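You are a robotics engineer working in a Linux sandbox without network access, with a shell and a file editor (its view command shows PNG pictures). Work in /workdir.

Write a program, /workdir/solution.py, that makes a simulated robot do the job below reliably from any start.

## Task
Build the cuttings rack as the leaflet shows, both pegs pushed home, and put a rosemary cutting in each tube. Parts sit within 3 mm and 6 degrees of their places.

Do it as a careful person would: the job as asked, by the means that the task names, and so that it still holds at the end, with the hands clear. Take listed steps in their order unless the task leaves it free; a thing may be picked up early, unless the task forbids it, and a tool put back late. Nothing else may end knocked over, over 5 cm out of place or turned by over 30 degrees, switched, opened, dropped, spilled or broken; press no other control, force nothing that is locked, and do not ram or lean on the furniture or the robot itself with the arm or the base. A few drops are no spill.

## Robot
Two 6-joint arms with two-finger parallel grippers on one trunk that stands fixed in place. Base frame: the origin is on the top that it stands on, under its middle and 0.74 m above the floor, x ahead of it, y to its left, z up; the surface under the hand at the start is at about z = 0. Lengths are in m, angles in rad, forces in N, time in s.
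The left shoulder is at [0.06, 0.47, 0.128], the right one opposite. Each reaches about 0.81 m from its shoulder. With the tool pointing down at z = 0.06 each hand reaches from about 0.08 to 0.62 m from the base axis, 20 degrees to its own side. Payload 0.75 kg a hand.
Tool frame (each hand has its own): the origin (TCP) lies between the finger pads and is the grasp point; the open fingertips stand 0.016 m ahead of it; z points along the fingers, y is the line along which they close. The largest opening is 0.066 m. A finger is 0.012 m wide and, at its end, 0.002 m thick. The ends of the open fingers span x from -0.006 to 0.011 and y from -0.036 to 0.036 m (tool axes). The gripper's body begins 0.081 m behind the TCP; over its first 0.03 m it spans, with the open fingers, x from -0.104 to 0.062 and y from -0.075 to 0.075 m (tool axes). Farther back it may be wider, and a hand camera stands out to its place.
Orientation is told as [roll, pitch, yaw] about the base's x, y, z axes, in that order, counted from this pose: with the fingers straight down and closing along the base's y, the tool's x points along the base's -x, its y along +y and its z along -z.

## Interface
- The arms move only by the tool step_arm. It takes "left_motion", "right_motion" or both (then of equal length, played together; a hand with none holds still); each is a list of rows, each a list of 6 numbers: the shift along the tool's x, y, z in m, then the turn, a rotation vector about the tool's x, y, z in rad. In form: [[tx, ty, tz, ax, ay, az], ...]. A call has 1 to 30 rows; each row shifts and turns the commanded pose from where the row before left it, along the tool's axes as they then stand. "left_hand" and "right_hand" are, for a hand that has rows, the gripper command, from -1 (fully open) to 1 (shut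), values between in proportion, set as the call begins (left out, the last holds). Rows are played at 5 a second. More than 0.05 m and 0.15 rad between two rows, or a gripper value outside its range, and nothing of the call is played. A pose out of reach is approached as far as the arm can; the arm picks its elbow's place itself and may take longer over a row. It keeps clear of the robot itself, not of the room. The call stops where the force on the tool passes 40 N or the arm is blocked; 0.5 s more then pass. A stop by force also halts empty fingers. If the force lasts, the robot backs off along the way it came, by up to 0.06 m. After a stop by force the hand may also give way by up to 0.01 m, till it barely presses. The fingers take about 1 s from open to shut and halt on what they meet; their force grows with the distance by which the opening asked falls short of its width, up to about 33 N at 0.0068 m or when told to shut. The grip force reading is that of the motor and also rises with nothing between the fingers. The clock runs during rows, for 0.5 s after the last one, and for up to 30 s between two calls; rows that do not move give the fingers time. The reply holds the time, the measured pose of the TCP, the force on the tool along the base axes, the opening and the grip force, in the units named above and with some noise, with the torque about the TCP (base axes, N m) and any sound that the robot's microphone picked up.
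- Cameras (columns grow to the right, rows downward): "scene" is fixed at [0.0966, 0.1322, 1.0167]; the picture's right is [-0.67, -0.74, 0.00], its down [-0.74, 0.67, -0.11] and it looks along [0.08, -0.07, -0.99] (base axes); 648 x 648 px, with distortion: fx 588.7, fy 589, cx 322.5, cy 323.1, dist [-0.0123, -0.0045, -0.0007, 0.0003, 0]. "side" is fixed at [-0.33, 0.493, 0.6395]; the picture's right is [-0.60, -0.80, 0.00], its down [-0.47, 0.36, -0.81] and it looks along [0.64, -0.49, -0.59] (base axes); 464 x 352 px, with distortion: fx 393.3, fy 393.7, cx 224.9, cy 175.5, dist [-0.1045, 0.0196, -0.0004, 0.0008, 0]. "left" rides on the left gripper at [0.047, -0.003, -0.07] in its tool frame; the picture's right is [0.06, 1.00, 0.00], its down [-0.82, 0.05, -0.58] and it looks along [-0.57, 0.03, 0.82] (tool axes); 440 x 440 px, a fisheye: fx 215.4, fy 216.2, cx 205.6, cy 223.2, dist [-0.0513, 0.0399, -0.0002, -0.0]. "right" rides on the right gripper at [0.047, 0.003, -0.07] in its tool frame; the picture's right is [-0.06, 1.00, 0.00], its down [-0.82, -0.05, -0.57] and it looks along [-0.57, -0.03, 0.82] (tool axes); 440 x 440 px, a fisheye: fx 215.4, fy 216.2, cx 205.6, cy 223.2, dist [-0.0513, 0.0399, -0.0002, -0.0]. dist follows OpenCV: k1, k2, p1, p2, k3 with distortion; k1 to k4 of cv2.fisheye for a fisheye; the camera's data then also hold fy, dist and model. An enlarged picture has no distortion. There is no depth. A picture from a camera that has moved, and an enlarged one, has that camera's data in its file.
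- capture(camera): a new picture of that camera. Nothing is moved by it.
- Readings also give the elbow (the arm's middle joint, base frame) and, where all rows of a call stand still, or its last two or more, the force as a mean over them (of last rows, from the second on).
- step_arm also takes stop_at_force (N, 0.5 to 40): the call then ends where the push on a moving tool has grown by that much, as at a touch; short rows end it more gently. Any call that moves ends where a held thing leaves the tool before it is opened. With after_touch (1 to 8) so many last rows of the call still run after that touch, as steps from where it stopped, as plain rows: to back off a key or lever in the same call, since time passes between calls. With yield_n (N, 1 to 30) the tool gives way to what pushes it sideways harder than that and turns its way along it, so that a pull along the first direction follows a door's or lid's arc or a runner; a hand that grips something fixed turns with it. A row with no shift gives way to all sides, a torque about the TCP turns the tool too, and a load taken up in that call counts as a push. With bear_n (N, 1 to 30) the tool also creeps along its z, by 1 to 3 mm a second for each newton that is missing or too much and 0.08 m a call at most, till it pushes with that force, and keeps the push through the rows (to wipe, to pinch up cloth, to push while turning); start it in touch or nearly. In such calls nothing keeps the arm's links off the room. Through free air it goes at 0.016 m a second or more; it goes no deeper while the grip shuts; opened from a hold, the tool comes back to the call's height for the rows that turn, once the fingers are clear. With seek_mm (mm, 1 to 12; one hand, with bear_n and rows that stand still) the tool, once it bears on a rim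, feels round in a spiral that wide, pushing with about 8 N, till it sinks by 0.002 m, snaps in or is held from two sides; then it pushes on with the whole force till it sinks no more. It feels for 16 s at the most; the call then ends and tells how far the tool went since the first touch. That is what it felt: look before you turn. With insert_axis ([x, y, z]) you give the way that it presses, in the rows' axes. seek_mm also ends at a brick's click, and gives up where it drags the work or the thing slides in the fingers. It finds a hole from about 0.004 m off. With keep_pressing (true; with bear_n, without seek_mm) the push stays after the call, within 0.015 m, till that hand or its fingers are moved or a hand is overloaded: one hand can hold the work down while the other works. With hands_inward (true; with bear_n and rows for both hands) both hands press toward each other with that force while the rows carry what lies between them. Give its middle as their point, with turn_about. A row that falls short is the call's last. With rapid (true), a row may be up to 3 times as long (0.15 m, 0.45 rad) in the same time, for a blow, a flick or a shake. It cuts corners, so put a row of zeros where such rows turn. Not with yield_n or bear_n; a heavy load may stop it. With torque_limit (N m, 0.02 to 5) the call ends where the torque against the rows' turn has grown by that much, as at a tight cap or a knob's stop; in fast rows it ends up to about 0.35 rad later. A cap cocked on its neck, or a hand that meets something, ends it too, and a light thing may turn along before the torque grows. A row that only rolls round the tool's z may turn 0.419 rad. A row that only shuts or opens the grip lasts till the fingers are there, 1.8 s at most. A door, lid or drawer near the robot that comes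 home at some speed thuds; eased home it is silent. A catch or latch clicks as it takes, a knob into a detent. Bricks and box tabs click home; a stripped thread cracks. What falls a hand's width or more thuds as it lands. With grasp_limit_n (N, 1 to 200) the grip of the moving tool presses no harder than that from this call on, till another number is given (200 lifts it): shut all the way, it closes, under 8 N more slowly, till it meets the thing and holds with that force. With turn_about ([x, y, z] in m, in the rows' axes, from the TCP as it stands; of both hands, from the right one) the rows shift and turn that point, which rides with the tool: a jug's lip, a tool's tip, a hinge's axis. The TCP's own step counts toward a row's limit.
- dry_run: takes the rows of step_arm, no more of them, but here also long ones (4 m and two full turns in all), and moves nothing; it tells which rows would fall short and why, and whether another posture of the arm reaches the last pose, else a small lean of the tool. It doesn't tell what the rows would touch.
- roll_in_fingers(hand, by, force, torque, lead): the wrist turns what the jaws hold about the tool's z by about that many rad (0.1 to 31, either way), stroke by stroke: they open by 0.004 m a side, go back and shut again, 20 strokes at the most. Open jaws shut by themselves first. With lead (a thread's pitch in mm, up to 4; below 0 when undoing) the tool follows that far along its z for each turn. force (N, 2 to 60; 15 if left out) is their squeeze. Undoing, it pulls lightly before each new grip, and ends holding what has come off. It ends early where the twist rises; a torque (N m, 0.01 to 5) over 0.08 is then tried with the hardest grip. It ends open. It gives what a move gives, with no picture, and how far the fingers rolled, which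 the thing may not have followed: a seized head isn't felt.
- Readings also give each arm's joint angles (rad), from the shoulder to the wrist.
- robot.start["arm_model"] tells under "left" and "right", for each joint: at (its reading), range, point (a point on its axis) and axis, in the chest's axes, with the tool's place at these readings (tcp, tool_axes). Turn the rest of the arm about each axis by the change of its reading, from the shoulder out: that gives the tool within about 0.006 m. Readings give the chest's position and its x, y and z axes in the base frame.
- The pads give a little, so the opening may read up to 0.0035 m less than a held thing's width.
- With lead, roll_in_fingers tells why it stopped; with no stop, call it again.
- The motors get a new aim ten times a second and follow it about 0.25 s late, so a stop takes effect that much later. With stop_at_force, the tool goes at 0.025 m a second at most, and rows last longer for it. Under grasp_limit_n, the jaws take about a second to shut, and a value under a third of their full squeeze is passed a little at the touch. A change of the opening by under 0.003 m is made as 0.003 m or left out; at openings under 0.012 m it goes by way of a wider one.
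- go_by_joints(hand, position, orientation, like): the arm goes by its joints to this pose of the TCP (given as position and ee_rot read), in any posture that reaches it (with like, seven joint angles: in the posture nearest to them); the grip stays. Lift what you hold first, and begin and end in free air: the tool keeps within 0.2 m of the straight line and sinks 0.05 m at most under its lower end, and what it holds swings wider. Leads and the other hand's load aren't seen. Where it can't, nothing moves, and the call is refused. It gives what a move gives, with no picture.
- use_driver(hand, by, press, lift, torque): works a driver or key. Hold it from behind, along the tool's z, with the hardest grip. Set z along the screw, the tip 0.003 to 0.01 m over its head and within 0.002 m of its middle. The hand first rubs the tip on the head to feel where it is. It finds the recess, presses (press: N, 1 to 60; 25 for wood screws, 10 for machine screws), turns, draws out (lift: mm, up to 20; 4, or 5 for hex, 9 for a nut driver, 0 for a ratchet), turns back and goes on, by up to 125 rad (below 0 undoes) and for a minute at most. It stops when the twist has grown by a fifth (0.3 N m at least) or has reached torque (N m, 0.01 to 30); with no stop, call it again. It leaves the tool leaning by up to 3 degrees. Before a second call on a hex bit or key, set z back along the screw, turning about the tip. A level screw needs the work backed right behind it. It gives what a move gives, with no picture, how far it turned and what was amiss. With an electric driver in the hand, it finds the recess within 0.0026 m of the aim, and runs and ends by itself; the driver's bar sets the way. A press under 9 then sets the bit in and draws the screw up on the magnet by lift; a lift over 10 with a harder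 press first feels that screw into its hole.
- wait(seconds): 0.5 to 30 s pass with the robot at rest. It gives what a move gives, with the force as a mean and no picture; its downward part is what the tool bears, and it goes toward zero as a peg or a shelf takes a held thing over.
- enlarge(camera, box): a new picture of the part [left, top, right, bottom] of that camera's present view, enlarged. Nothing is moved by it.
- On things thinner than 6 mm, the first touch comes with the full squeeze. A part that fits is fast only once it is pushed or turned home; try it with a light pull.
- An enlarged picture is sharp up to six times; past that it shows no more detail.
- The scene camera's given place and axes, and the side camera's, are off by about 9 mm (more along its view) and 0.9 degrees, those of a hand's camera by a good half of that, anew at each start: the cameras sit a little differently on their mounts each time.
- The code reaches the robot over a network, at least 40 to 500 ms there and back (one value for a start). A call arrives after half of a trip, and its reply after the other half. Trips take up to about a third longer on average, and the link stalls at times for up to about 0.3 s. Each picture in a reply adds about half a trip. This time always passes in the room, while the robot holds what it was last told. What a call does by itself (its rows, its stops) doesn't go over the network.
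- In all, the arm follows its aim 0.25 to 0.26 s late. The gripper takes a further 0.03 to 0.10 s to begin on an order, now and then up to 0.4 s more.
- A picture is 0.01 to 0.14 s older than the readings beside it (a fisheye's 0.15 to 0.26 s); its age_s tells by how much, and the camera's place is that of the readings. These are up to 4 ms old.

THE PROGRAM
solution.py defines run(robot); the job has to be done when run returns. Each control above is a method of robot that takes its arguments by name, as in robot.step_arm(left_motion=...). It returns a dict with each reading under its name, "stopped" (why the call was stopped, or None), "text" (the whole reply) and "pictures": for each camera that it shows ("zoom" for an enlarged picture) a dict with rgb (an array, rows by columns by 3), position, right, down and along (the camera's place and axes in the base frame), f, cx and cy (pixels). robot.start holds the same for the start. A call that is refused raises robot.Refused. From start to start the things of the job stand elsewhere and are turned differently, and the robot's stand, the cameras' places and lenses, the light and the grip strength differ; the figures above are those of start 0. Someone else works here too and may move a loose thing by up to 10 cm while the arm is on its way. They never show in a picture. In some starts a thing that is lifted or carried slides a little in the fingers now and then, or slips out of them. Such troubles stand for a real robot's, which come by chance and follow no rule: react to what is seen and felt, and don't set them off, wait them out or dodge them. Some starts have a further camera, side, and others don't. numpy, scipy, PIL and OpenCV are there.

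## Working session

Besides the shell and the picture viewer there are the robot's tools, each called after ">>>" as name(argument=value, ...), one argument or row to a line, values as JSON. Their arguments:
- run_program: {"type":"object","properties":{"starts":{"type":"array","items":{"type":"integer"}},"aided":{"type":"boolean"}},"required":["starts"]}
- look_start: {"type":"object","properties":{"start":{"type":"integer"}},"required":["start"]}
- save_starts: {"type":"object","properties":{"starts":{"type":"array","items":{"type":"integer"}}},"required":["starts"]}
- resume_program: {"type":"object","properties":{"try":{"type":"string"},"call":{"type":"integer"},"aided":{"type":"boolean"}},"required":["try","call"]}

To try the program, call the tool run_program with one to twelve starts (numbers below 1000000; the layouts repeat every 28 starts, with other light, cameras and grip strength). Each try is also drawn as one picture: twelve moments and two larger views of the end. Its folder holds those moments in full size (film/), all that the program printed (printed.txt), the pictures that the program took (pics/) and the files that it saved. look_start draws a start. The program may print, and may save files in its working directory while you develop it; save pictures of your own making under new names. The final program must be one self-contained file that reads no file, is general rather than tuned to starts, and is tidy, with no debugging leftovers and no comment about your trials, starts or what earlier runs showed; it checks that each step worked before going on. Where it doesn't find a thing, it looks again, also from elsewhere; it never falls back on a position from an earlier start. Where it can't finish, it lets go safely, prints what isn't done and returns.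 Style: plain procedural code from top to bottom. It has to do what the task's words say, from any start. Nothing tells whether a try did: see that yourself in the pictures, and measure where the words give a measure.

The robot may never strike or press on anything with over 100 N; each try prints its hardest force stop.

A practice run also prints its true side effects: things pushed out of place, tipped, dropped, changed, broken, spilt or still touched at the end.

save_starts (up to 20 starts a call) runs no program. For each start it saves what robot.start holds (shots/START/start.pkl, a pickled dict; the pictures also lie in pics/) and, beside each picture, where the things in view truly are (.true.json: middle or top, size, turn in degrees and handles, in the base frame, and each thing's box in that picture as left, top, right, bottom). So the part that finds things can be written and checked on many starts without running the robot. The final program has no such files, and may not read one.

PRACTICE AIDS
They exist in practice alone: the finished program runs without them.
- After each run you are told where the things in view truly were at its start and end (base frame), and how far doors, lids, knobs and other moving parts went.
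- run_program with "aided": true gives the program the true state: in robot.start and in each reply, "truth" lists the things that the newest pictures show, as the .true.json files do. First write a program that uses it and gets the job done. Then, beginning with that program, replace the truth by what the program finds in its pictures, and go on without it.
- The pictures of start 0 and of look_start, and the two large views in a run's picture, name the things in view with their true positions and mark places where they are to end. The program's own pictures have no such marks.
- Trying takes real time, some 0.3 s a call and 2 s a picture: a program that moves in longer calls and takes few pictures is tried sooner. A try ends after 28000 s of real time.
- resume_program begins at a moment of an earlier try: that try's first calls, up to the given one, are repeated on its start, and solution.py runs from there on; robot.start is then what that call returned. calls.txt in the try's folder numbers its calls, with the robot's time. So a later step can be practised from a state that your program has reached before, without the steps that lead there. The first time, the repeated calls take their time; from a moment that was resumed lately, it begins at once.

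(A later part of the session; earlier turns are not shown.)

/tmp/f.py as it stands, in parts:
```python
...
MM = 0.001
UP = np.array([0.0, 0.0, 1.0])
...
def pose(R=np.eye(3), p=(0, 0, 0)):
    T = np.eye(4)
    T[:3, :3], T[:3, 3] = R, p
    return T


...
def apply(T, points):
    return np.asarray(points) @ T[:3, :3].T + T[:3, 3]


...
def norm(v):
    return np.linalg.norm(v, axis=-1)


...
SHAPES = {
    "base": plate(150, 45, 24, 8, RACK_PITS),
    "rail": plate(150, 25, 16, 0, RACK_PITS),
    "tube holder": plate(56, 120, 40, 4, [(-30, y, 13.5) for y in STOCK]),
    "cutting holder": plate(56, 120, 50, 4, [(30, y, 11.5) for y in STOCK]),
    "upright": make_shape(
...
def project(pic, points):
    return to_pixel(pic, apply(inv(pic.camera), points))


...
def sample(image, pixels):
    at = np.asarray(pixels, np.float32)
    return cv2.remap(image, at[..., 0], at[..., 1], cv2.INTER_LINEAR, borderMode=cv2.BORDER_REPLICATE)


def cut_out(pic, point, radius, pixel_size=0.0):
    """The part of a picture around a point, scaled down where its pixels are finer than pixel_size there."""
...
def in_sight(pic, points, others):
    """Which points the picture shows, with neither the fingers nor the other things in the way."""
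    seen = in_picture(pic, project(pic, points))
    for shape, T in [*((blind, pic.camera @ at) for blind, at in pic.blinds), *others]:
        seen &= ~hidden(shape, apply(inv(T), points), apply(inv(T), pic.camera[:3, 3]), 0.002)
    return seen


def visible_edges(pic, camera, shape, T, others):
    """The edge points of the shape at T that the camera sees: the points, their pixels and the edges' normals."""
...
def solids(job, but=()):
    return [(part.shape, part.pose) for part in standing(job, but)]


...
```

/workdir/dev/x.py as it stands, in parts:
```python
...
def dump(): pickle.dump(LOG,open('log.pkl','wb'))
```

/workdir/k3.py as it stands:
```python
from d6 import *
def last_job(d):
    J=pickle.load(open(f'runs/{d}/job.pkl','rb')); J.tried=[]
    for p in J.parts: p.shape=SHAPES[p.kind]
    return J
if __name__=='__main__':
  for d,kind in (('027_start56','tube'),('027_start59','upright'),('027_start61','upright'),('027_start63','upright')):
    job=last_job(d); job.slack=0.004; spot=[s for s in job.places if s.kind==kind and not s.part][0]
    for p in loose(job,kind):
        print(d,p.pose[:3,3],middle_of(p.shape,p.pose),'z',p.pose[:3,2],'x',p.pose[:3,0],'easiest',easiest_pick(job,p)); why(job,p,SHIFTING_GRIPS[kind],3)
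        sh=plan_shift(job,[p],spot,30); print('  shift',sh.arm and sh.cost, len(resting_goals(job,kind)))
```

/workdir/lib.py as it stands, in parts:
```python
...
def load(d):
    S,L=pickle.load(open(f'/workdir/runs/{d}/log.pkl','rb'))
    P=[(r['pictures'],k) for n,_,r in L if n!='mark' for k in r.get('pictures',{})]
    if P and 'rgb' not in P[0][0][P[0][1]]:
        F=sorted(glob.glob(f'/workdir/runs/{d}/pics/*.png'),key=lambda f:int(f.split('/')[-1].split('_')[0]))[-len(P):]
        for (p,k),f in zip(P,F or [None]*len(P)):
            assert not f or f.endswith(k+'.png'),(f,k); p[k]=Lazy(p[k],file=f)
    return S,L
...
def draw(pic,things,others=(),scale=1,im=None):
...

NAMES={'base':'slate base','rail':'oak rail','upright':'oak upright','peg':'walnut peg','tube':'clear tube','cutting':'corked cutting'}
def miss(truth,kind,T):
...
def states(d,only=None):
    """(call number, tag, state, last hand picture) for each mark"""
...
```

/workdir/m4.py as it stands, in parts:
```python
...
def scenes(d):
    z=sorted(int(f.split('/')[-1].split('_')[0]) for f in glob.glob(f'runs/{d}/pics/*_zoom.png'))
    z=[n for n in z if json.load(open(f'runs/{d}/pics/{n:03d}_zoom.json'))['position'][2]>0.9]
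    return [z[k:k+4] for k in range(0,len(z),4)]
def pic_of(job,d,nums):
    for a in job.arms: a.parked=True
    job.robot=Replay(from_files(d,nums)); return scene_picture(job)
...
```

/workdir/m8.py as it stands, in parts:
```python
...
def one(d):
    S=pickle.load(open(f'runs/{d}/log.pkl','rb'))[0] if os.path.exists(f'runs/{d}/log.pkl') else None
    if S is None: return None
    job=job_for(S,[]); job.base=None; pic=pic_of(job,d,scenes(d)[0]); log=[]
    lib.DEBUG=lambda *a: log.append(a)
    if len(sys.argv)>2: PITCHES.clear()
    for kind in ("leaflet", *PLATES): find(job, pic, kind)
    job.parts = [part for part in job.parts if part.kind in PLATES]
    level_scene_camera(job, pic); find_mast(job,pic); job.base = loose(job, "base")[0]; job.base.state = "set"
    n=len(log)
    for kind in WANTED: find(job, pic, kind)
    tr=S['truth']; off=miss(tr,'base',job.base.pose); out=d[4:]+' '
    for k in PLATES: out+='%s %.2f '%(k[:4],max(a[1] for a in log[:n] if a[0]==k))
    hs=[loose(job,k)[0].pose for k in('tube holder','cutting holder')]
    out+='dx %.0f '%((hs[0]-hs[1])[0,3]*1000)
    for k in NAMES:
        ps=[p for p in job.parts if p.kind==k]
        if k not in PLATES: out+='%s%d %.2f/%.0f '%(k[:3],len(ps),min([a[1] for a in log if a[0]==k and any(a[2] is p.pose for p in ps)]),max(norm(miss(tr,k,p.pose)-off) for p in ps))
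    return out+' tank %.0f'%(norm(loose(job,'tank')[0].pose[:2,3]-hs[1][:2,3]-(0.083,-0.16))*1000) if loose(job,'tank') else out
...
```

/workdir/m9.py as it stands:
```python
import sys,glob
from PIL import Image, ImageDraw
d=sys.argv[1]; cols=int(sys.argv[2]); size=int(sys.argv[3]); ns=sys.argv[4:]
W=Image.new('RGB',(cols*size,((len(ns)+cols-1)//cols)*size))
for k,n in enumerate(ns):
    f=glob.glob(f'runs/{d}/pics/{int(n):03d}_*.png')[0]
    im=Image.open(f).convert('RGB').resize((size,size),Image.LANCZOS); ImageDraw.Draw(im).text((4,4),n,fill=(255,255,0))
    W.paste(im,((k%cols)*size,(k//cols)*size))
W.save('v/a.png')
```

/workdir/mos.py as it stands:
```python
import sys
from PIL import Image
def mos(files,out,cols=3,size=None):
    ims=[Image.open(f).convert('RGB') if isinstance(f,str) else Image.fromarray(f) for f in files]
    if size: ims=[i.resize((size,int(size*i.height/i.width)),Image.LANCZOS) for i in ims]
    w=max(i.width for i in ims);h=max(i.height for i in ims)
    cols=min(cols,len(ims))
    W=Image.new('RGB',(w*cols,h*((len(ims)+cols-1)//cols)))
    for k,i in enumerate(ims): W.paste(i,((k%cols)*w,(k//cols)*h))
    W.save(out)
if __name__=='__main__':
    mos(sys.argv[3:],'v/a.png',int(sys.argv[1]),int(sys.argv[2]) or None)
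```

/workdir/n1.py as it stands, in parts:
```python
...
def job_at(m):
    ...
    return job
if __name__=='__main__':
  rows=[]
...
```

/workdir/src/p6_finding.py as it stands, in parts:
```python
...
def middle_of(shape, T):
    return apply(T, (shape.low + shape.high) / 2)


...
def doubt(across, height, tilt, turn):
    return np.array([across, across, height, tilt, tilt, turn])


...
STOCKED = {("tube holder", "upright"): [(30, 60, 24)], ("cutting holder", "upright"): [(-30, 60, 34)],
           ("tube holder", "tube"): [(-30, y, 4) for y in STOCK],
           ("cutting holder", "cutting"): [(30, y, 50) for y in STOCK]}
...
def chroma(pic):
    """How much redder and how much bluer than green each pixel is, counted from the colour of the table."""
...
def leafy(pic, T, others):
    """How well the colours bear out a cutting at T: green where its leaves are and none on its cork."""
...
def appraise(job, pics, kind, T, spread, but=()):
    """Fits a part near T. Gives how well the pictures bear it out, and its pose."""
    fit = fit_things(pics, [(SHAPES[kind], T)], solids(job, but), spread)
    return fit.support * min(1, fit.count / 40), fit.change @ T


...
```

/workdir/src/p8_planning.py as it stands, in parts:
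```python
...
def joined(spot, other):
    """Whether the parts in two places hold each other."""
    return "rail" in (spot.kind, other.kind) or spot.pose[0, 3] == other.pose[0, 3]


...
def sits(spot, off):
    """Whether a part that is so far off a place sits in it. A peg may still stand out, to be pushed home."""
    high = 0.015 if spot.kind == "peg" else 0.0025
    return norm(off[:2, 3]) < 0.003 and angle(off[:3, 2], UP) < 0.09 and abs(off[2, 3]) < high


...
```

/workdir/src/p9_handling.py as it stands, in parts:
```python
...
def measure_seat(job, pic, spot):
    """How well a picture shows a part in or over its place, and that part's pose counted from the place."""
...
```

```bash
cd /workdir && cat > n3.py <<'E'
from n1 import *
import json
a=np.linspace(0,2*np.pi,24,endpoint=False); RIM=np.column_stack([0.0117*np.cos(a),0.0117*np.sin(a),0*a+0.1245])
def glassy(job,pic,T,but):
    P=apply(T,RIM); seen=in_sight(pic,P,solids(job,but))
    if seen.sum()<6: return [np.nan]*3
    c=sample(chroma(pic),project(pic,P[seen])[None])[0]; v=c[:,1]-c[:,0]
    return np.percentile(v,[15,30,50])
if __name__=='__main__':
  out=[]
  for d in sys.argv[2:]:
    seen=set()
    for m in states(d):
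        if m.tag[0]=='seat' and m.tag[1] in('tube','cutting') and m.n not in seen and m.pic is not None:
            seen.add(m.n); job=job_at(m)
            for k,spot in enumerate(job.places):
                if spot.kind=='tube' and not job.places[k+4].part:
                    T=job.base.pose@spot.pose
                    n=len(visible_edges(m.pic,m.pic.camera,SHAPES['tube'],T,solids(job,[spot.part]))[0])
                    if n>50:
                        sc,T2=appraise(job,[m.pic],'tube',T,doubt(0.002,0.002,0.015,0.015),[spot.part])
                        c=cut_out(m.pic,apply(T2,0.11*UP),0.03)
                        out.append((d,m.n,k,spot.part is not None,sc,*glassy(job,m.pic,T2,[spot.part]),cv2.resize(draw(c,[(SHAPES['tube'],T2)],scale=2),(200,200)),cv2.resize(np.ascontiguousarray(c.rgb),(200,200))))
  pickle.dump(out,open(sys.argv[1],'wb'))
E
(timeout 550 python n3.py n3a.pkl 034_start124 034_start125 034_start126 034_start127 030_start57 030_start67 030_start69 033_start120 033_start121 > n1a.txt 2>&1 &) ; timeout 550 python n3.py n3b.pkl 034_start128 034_start129 034_start130 033_start119 030_start71 030_start72 030_start74 030_start78 033_start122 > n1b.txt 2>&1; sleep 20; cat n1a.txt n1b.txt; python - <<'E'
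import pickle,numpy as np
from mos import mos
np.set_printoptions(precision=2,suppress=True,linewidth=200)
R=pickle.load(open('n3a.pkl','rb'))+pickle.load(open('n3b.pkl','rb'))
for c in (4,5,6,7):
    p=np.sort([r[c] for r in R if r[3]]); a=np.sort([r[c] for r in R if not r[3]]); a=a[~np.isnan(a)]
    print(c,'present',p[:12],np.nanmedian(p),np.isnan(p).sum()); print('  absent',a[-12:],np.median(a))
A=sorted([r for r in R if not r[3]],key=lambda r:-r[4])[:8]; B=sorted([r for r in R if r[3] and r[6]==r[6]],key=lambda r:r[6])[:8]
for r in A+B: print(r[:4],np.array(r[4:8]))
mos([r[9] for r in A]+[r[8] for r in A]+[r[9] for r in B]+[r[8] for r in B],'v/a.png',8)
E
```

```text
4 present [0.43 0.45 0.45 0.45 0.46 0.47 0.48 0.48 0.48 0.48 0.48 0.49] 0.6210797541833031 0
  absent [0.37 0.38 0.38 0.39 0.39 0.4  0.4  0.42 0.43 0.44 0.47 0.5 ] 0.2767530494910565
5 present [-0.03  0.16  0.18  0.19  0.19  0.21  0.21  0.22  0.22  0.23  0.23  0.23] 0.4006219208240509 0
  absent [-0.09 -0.09 -0.08 -0.08 -0.07 -0.06 -0.06 -0.05 -0.05  0.14  0.18  0.64] -0.14970276467502117
6 present [-0.    0.18  0.22  0.22  0.23  0.24  0.24  0.25  0.26  0.26  0.26  0.26] 0.43474457412958145 0
  absent [-0.06 -0.06 -0.06 -0.05 -0.04 -0.02 -0.01  0.01  0.07  0.18  0.29  0.76] -0.12135426700115204
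7 present [0.07 0.2  0.23 0.26 0.27 0.27 0.28 0.29 0.29 0.29 0.3  0.3 ] 0.47853654623031616 0
  absent [0.03 0.03 0.04 0.06 0.1  0.1  0.18 0.22 0.36 0.57 0.66 0.78] -0.08625783212482929
('033_start121', 490, 8, False) [ 0.5  -0.44 -0.37 -0.31]
('033_start119', 328, 6, False) [ 0.47 -0.24 -0.17 -0.11]
('030_start78', 389, 7, False) [ 0.44 -0.13 -0.1  -0.09]
('033_start119', 328, 5, False) [ 0.43 -0.62 -0.58 -0.52]
('030_start78', 348, 6, False) [ 0.42 -0.15 -0.12 -0.09]
('033_start121', 490, 6, False) [ 0.4  -0.19 -0.12 -0.08]
('030_start78', 463, 8, False) [ 0.4  -0.12 -0.11 -0.08]
('030_start78', 348, 7, False) [ 0.39 -0.19 -0.14 -0.11]
('033_start120', 523, 5, True) [ 0.69 -0.03 -0.    0.07]
('030_start72', 493, 6, True) [0.65 0.16 0.18 0.2 ]
('034_start125', 536, 6, True) [0.53 0.18 0.22 0.28]
('030_start72', 493, 7, True) [0.59 0.19 0.22 0.23]
('030_start72', 493, 5, True) [0.68 0.19 0.23 0.26]
('030_start72', 561, 6, True) [0.62 0.21 0.24 0.27]
('034_start125', 536, 5, True) [0.53 0.23 0.24 0.27]
('034_start129', 585, 7, True) [0.57 0.24 0.25 0.35]
```

View /workdir/v/a.png

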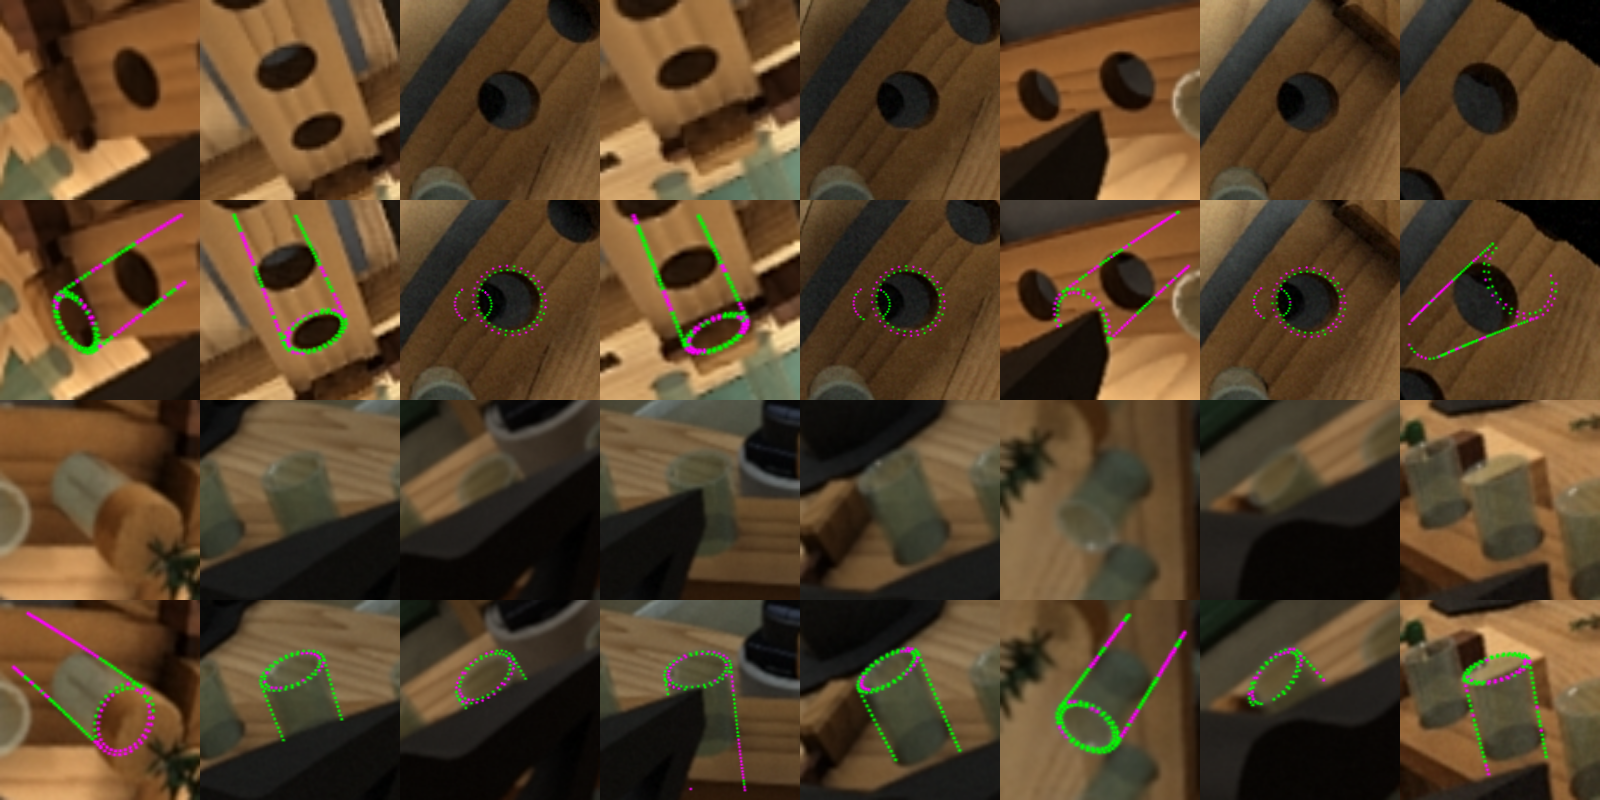

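```bash
cd /workdir && cat > n4.py <<'E'
from m4 import *
from n3 import glassy
lib.DEBUG=lambda *a:None
out=[]
for d in sys.argv[2:]:
    job=last_job(d); S,L=load(d); sc=scenes(d)
    # truth at each scene survey
    tr=[]; last=S.get('truth')
    for n,k,r in L:
        if n=='enlarge' and k.get('camera')=='scene': tr.append(r.get('truth') or [])
    holder=[p for p in job.parts if p.kind=='tube holder'][0]
    for i,nums in enumerate(sc):
        if len(nums)<4: continue
        truth=[t for q in tr[4*i:4*i+4] for t in q]
        tubes=np.array([t['centre'] for t in truth if t['name']=='clear tube']+[[9,9,9]])
        cuts=np.array([t['centre'] for t in truth if t['name']=='corked cutting']+[[9,9,9]])
        rail=[t['centre'] for t in truth if t['name']=='oak rail']; built=bool(rail) and rail[0][2]>0.08
        pic=pic_of(job,d,nums); keep=job.parts
        job.parts=[p for p in keep if p.kind in('base','tube holder')+(('rail','upright','peg') if built else ())]
        cands=[('holder',holder.pose@pose(p=np.array(at)*MM)) for at in STOCKED[('tube holder','tube')]]+([('rack',job.base.pose@s.pose) for s in job.places if s.kind=='tube'] if built else [])
        for where,T in cands:
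            mid=middle_of(SHAPES['tube'],T); present=norm((tubes-mid)[:,:2]).min()<0.02
            if norm(cuts-mid-0.067*UP).min()<0.025: continue
            s,T2=appraise(job,[pic],'tube',T,doubt(0.003,0.001,0.003,0.08))
            c=cut_out(pic,apply(T2,0.11*UP),0.03)
            out.append((d,i,where,present,s,*glassy(job,pic,T2,[]),cv2.resize(draw(c,[(SHAPES['tube'],T2)],scale=3),(200,200)),cv2.resize(np.ascontiguousarray(c.rgb),(200,200))))
        job.parts=keep
pickle.dump(out,open(sys.argv[1],'wb'))
E
(timeout 550 python n4.py n3a.pkl 034_start124 034_start125 034_start126 034_start127 030_start57 030_start67 030_start69 033_start120 033_start121 033_start123 030_start64 > n1a.txt 2>&1 &) ; timeout 550 python n4.py n3b.pkl 034_start128 034_start129 034_start130 033_start119 030_start71 030_start72 030_start74 030_start78 033_start122 033_start112 > n1b.txt 2>&1; sleep 30; tail -5 n1a.txt n1b.txt; python - <<'E'
import pickle,numpy as np
from mos import mos
np.set_printoptions(precision=2,suppress=True,linewidth=200)
R0=pickle.load(open('n3a.pkl','rb'))+pickle.load(open('n3b.pkl','rb'))
for w in ('holder','rack'):
  R=[r for r in R0 if r[2]==w]; print(w,len(R))
  for c in (4,5,6,7):
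    p=np.sort([r[c] for r in R if r[3]]); a=np.sort([r[c] for r in R if not r[3]]); a=a[~np.isnan(a)]
    print(c,'present',len(p),p[:12],np.nanmedian(p),np.isnan(p).sum()); print('  absent',len(a),a[-12:],np.median(a))
R=R0
A=sorted([r for r in R if not r[3]],key=lambda r:-r[4])[:8]; B=sorted([r for r in R if r[3] and r[6]==r[6]],key=lambda r:r[6])[:8]
for r in A+B: print(r[:4],np.array(r[4:8]))
mos([r[9] for r in A]+[r[8] for r in A]+[r[9] for r in B]+[r[8] for r in B],'v/a.png',8)
E
```

```text
holder 272
4 present 187 [0.42 0.47 0.47 0.48 0.48 0.48 0.48 0.48 0.49 0.49 0.49 0.49] 0.6084948596769034 0
  absent 85 [0.3  0.3  0.3  0.3  0.33 0.33 0.34 0.35 0.35 0.38 0.5  0.59] 0.2349820597503224
5 present 187 [0.14 0.19 0.19 0.19 0.19 0.19 0.2  0.2  0.2  0.2  0.21 0.21] 0.3366410002112389 0
  absent 85 [0.14 0.15 0.15 0.17 0.17 0.18 0.2  0.23 0.23 0.24 0.24 0.25] -0.0057851050980389125
6 present 187 [0.19 0.22 0.22 0.22 0.22 0.23 0.23 0.23 0.23 0.23 0.23 0.24] 0.3679909288883209 0
  absent 85 [0.18 0.19 0.19 0.19 0.2  0.23 0.24 0.24 0.24 0.25 0.27 0.28] 0.030736521258950232
7 present 187 [0.25 0.25 0.25 0.25 0.25 0.25 0.25 0.27 0.27 0.28 0.3  0.31] 0.40756000578403473 0
  absent 85 [0.21 0.22 0.23 0.24 0.24 0.25 0.25 0.25 0.27 0.27 0.31 0.32] 0.05489903688430786
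rack 129
4 present 52 [0.67 0.67 0.68 0.68 0.68 0.68 0.68 0.69 0.69 0.69 0.69 0.69] 0.7386637502210862 0
  absent 77 [0.45 0.45 0.45 0.45 0.45 0.46 0.46 0.47 0.47 0.47 0.47 0.47] 0.38813890437518417
5 present 52 [0.28 0.28 0.29 0.31 0.32 0.32 0.32 0.33 0.34 0.34 0.34 0.34] 0.37094566598534584 0
  absent 77 [-0.2  -0.2  -0.19 -0.19 -0.18 -0.18 -0.17 -0.17 -0.16 -0.14 -0.13 -0.1 ] -0.37482497096061707
6 present 52 [0.29 0.3  0.31 0.33 0.33 0.34 0.35 0.36 0.36 0.36 0.36 0.36] 0.38827222734689715 0
  absent 77 [-0.09 -0.09 -0.08 -0.08 -0.07 -0.05 -0.04 -0.03 -0.02 -0.01 -0.    0.04] -0.2725597321987152
7 present 52 [0.32 0.33 0.37 0.37 0.38 0.39 0.39 0.39 0.39 0.39 0.39 0.4 ] 0.43258388340473175 0
  absent 77 [0.13 0.13 0.14 0.15 0.15 0.15 0.17 0.17 0.17 0.18 0.2  0.2 ] -0.04316156357526779
('033_start123', 5, 'holder', np.False_) [ 0.59 -0.34 -0.29 -0.24]
('033_start123', 4, 'holder', np.False_) [ 0.5  -0.32 -0.28 -0.25]
('033_start120', 3, 'rack', np.False_) [ 0.47 -0.5  -0.2  -0.13]
('033_start121', 4, 'rack', np.False_) [ 0.47 -0.26 -0.22  0.15]
('033_start121', 2, 'rack', np.False_) [ 0.47 -0.28 -0.26  0.1 ]
('033_start122', 4, 'rack', np.False_) [ 0.47 -0.41 -0.36 -0.02]
('033_start120', 2, 'rack', np.False_) [ 0.47 -0.46 -0.17 -0.13]
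('033_start121', 2, 'rack', np.False_) [ 0.46 -0.34 -0.27  0.03]
('030_start67', 0, 'holder', np.True_) [0.47 0.14 0.19 0.25]
('033_start123', 0, 'holder', np.True_) [0.6  0.2  0.22 0.25]
('033_start123', 3, 'holder', np.True_) [0.63 0.21 0.22 0.25]
('033_start123', 1, 'holder', np.True_) [0.63 0.2  0.22 0.25]
('033_start123', 2, 'holder', np.True_) [0.6  0.2  0.22 0.25]
('033_start123', 1, 'holder', np.True_) [0.85 0.19 0.23 0.44]
('033_start123', 4, 'holder', np.True_) [0.81 0.19 0.23 0.44]
('033_start123', 0, 'holder', np.True_) [0.84 0.19 0.23 0.43]tail: option used in invalid context -- 5
```

View /workdir/v/a.png

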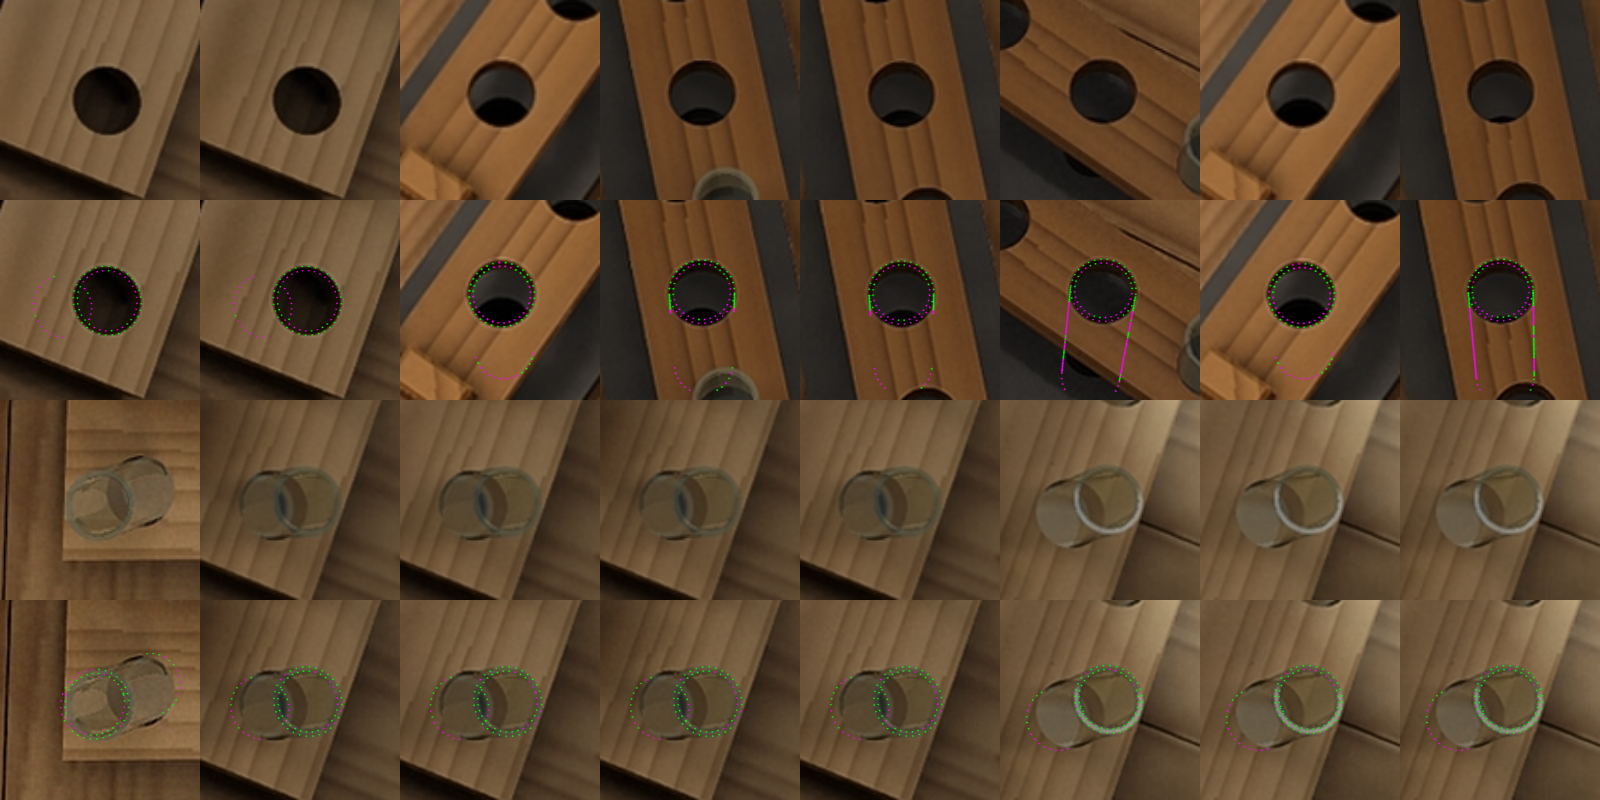

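```bash
cd /workdir && cat > n5.py <<'E'
from n1 import *
out=[]
for d in sys.argv[2:]:
    seen=set()
    for m in states(d):
        if m.tag[0]=='seat' and m.n not in seen and m.pic is not None:
            seen.add(m.n); job=job_at(m)
            if any(s=='held' for _,s,_ in m.state['parts']): continue
            for k,spot in enumerate(job.places):
                if spot.kind=='tube': continue
                ready=all(o.part for o in job.places[:k] if o.kind!=spot.kind)
                covered=any(later.part and joined(spot,later) for later in job.places[k+1:])
                if ready and not covered:
                    T=job.base.pose@spot.pose
                    n=len(visible_edges(m.pic,m.pic.camera,SHAPES[spot.kind],T,solids(job,[spot.part]))[0])
                    if n>50:
                        sc,off=measure_seat(job,m.pic,spot)
                        out.append((d,m.n,spot.kind,spot.part is not None,sc,sits(spot,off),leafy(m.pic,T@off,solids(job,[spot.part]))))
pickle.dump(out,open(sys.argv[1],'wb'))
E
(timeout 570 python n5.py n3a.pkl 034_start124 034_start125 034_start126 034_start127 030_start57 030_start67 030_start69  > n1a.txt 2>&1 &) ; timeout 570 python n5.py n3b.pkl 034_start128 034_start129 034_start130 030_start71 030_start72 030_start74 030_start78 > n1b.txt 2>&1; sleep 8; cat n1a.txt n1b.txt; cat > n6.py <<'E'
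import pickle,numpy as np
np.set_printoptions(precision=2,suppress=True,linewidth=200)
R0=pickle.load(open('n3a.pkl','rb'))+pickle.load(open('n3b.pkl','rb'))
for w in ('upright','rail','peg','cutting'):
  R=[r for r in R0 if r[2]==w]; print(w,len(R))
  for f in ([lambda r:r[4]]+[lambda r:r[6],lambda r:r[4]*r[6]]*(w=='cutting')):
    p=np.sort([f(r) for r in R if r[3]]); a=np.sort([f(r) for r in R if not r[3] and r[5]])
    print(' present',len(p),p[:14],np.median(p)); print('  absent',len(a),sum(not r[3] for r in R),a[-14:])
E
python n6.py
```

```text
upright 58
 present 44 [0.62 0.64 0.65 0.65 0.67 0.67 0.7  0.7  0.71 0.72 0.72 0.72 0.73 0.73] 0.7469153103845417
  absent 1 14 [0.22]
rail 30
 present 15 [0.76 0.76 0.79 0.81 0.82 0.82 0.83 0.86 0.86 0.86 0.86 0.87 0.87 0.88] 0.8561736798515587
  absent 6 15 [0.17 0.19 0.21 0.21 0.22 0.26]
peg 426
 present 406 [0.4  0.41 0.42 0.44 0.45 0.45 0.45 0.46 0.47 0.47 0.47 0.5  0.5  0.51] 0.657766045761139
  absent 14 20 [0.18 0.22 0.23 0.24 0.24 0.26 0.27 0.27 0.31 0.32 0.34 0.34 0.37 0.44]
cutting 523
 present 397 [0.34 0.47 0.48 0.5  0.51 0.51 0.52 0.52 0.52 0.53 0.54 0.54 0.55 0.55] 0.7127447234816424
  absent 55 126 [0.35 0.35 0.35 0.36 0.36 0.36 0.37 0.37 0.37 0.38 0.39 0.41 0.48 0.49]
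 present 397 [0.   0.   0.   0.   0.   0.   0.   0.   0.   0.   0.   0.   0.02 0.03] 0.9766973853111267
  absent 55 126 [0.07 0.08 0.09 0.13 0.14 0.15 0.22 0.23 0.27 0.79 0.82 1.   1.   1.  ]
 present 397 [0.   0.   0.   0.   0.   0.   0.   0.   0.   0.   0.   0.   0.01 0.02] 0.6281434939712754
  absent 55 126 [0.02 0.03 0.03 0.04 0.04 0.05 0.07 0.07 0.09 0.17 0.24 0.27 0.33 0.36]
```

```bash
cd /workdir && python m9.py 035_start135 6 270 845 854 863 865 879 905 930 942 964 975 983 992 1016 1028 1030 1046 1062 1076 1090 1096 1104 1127 1147 1162 1172 1203 1240 1272 1306 1345
```

```text
(no output)
```

View /workdir/v/a.png

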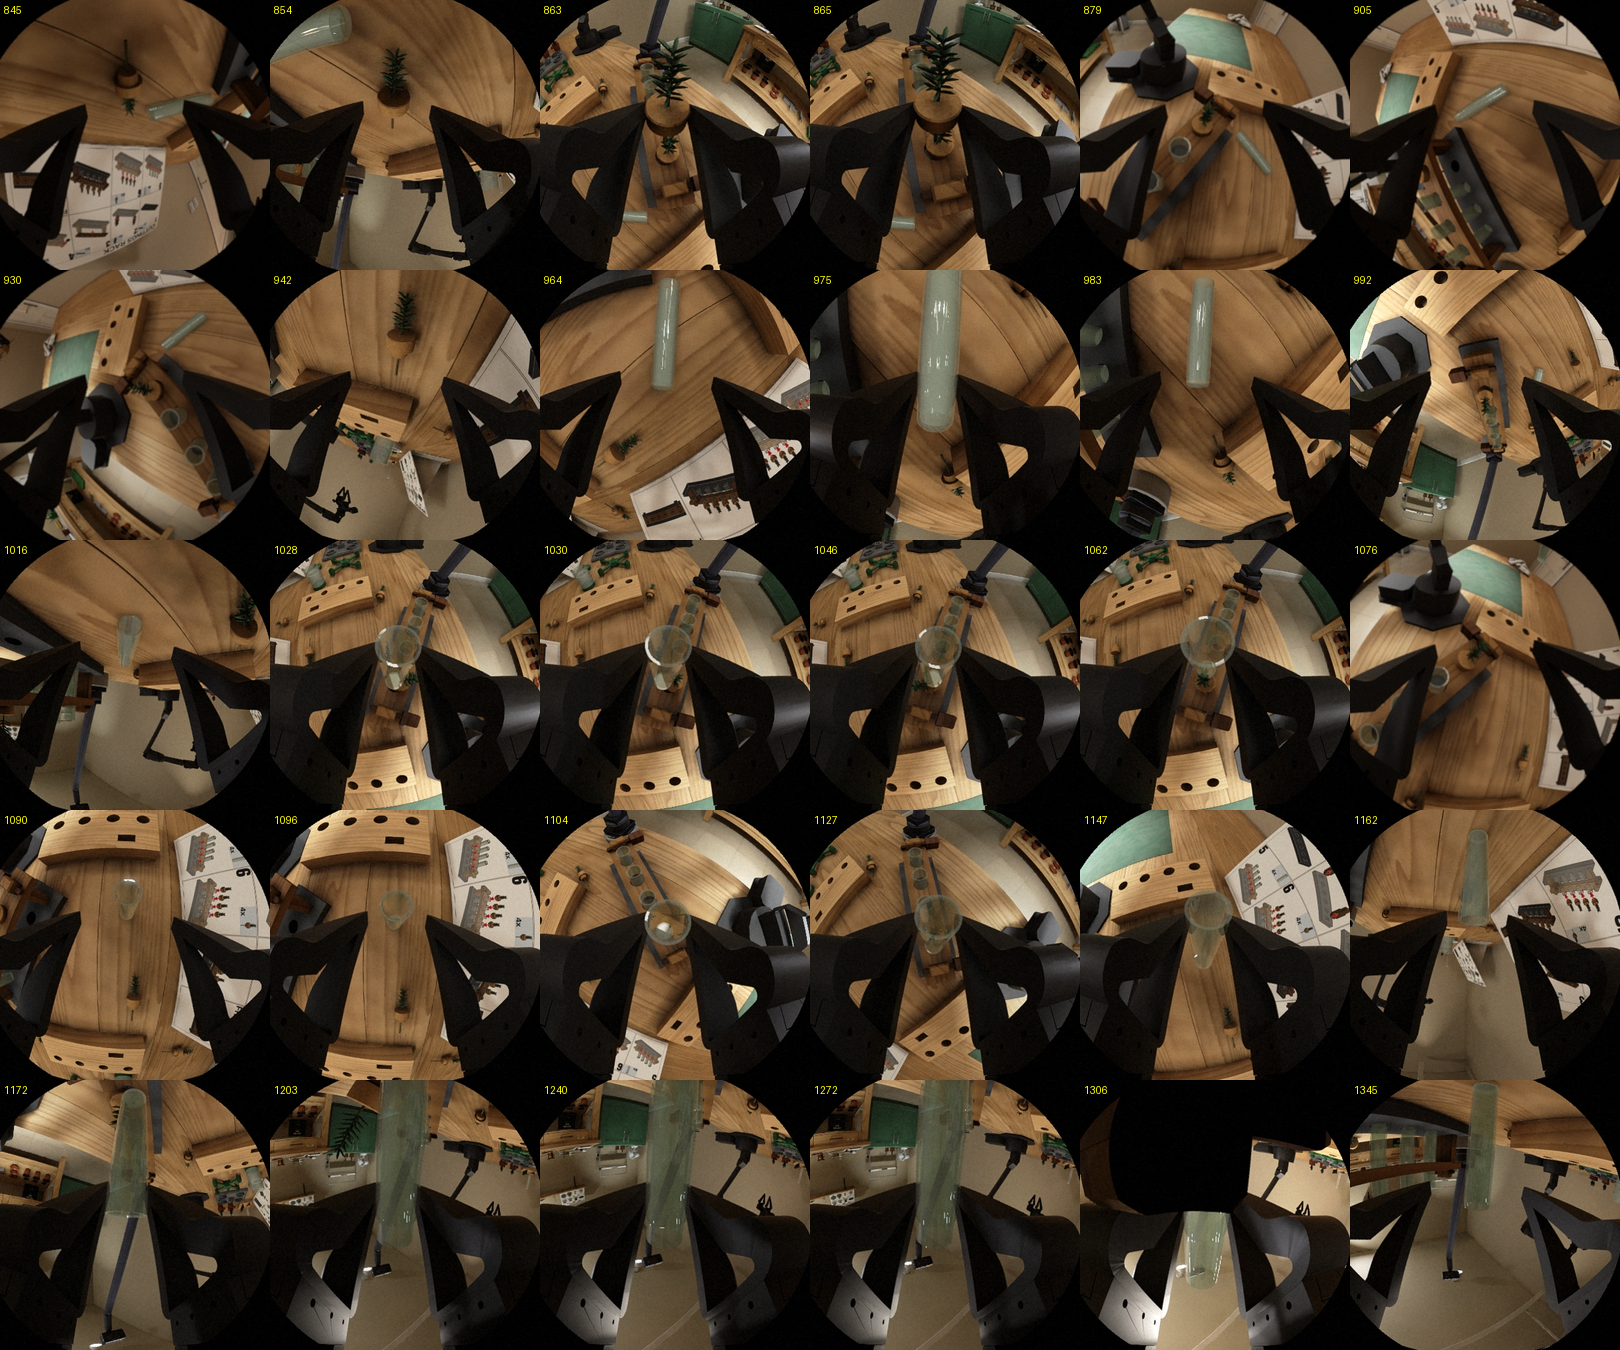

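```bash
cd /workdir && cp -r src src_bak9 && grep -n "def grip_fit" -A34 src/p9_handling.py | cut -c1-220; grep -n "def feed" -A34 src/p9_handling.py | cut -c1-160; cat dev/x9.py | head -60
```

```text
63:def grip_fit(job, arm, pic, swing, shift, turn):
64-    """Fits the held part, swung about the pads by an angle. Gives how well it fits, and its pose in the tool.
65-
66-    A peg in its hole can only slide along it.
67-    """
68-    tool, pad = tool_pose(arm, pic.q), pose(p=arm.hold.pad)
69-    T, frame = tool @ pad @ pose(ry(swing)) @ inv(pad) @ arm.in_tool, tool @ pad
70-    spread = np.array([shift, 0.0007, shift, 0.015, turn * (0.4 if arm.held.kind == "rail" else 1), 0.015])
71-    if arm.held.kind == "peg" and standing_out(job, "peg", tool @ arm.in_tool) < 0.036:
72-        T = frame = tool @ arm.in_tool
73-        spread = doubt(0.0002, 0.0015, 0.002, 0.002)
74-    fit = fit_things([pic], [(arm.held.shape, T)], solids(job), spread, frame)
75-    return fit.support * min(1, fit.count / 60), inv(tool) @ fit.change @ T
76-
77-
78-def measure_grip(job, arm, pic, may_have_swung=False):
79-    """Measures how the held part sits in the fingers. Tells whether the picture shows it."""
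80-    if slipped_out(arm):
81-        raise Setback(f"the {arm.held.kind} has slipped out of the fingers")
82-    fits = [(0.0, *grip_fit(job, arm, pic, 0, 0.0015, 0.04)), (0.03, *grip_fit(job, arm, pic, 0, 0.007, 0.2))]
83-    if may_have_swung and max(fit[1] for fit in fits) < 0.62:
84-        fits += [(0.13, *grip_fit(job, arm, pic, swing, 0.004, 0.12)) for swing in np.arange(-1.5, 1.6, 0.25)]
85-    score, in_tool = max(((score - handicap, T) for handicap, score, T in fits), key=lambda fit: fit[0])
86-    DEBUG('grip', arm.held.kind, [round(float(f[1]), 2) for f in fits], (in_tool @ inv(arm.in_tool) @ pose(p=arm.hold.pad))[:3, 3] * 1000 - arm.hold.pad * 1000, np.degrees(rotvec((in_tool @ inv(arm.in_tool))[:3, :3]))
87-    if score > TO_SEE[arm.held.kind]:
88-        arm.in_tool = in_tool
89-    return score > TO_SEE[arm.held.kind]
90-
91-
92-def check_grip(job, arm, pic):
93-    if not measure_grip(job, arm, pic, True):
94-        raise Setback(f"the {arm.held.kind} is not in the fingers as it was")
95-
96-
97-def move_rack(job, T):
287:def feed(job, arm, spot, local):
288-    """Feeds the held part in by short stages, which bounds the push. Where it catches, it is tried a little aside.
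289-
290-    A tube that catches is drawn right out, as it may have turned in the fingers and the rail hides its end.
291-    A peg that is nearly home is not drawn back, as it may hold fast and take the rack along.
292-    """
293-    goal, runs, step, catches, anew = take_aim(job, arm, spot, local), RUNS[spot.kind], 0, 0, True
294-    while step < len(runs):
295-        top, *stages = np.array(runs[step]) * MM
296-        if anew:
297-            lag, _ = bring(job, arm, goal @ nudge(spot.kind, catches), top + 0.009, catches > 0)
298-            if catches == 10 or (lag > 0.008 and spot.kind == "cutting" and not catches):
299-                raise Setback(f"the {spot.kind} does not go in")
300-            if top > spot.mouth or spot.kind == "peg":
301-                goal = take_aim(job, arm, spot, local)
302-            line_up(job, arm, goal @ nudge(spot.kind, catches), top)
303-        for stage in stages:
304-            if bring(job, arm, goal @ nudge(spot.kind, catches), stage, True)[0] > 0.0035:
305-                break
306-        measure_grip(job, arm, hand_picture(job, arm))
307-        lag, _ = progress(job, arm, goal, stages[-1])
308-        anew = lag > 0.0028 and (spot.kind != "peg" or stages[-1] + lag > 0.018)
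309-        if anew:
310-            DEBUG('caught', spot.kind, progress(job, arm, goal, 0)[0] * 1000)
311-            step, catches = 0 if spot.kind == "tube" else step, catches + 1
312-        else:
313-            step, catches = step + 1, catches if spot.kind == "tube" else 0
314-    return goal
315-
316-
317-def set_in(job, arm, spot):
318-    """Takes the held part to its place, feeds it in, presses it home, lets it go and checks its seat."""
319-    part, put = arm.held, cheapest(job, arm, puts([goal_of(job, spot)], TURNS[spot.kind], arm.in_tool), arm.hold, 60.0)
320-    arm.goes, spot.begun = arm.goes + 1, True
321-    if put.pose is None:

_let_go=let_go; FORCED=set()
def let_go(job,arm,opening):
    k=arm.held.kind
    if k not in FORCED and standing_out(job,k,held_pose(arm))<0.006:
        FORCED.add(k); raise Setback('forced '+k)
    _let_go(job,arm,opening)
```

>>> save_starts(
  starts=[135],
)

```text
shots/135: start.pkl, pics/000_scene.true.json, pics/000_right.true.json, pics/000_left.true.json, pics/000_side.true.json
```

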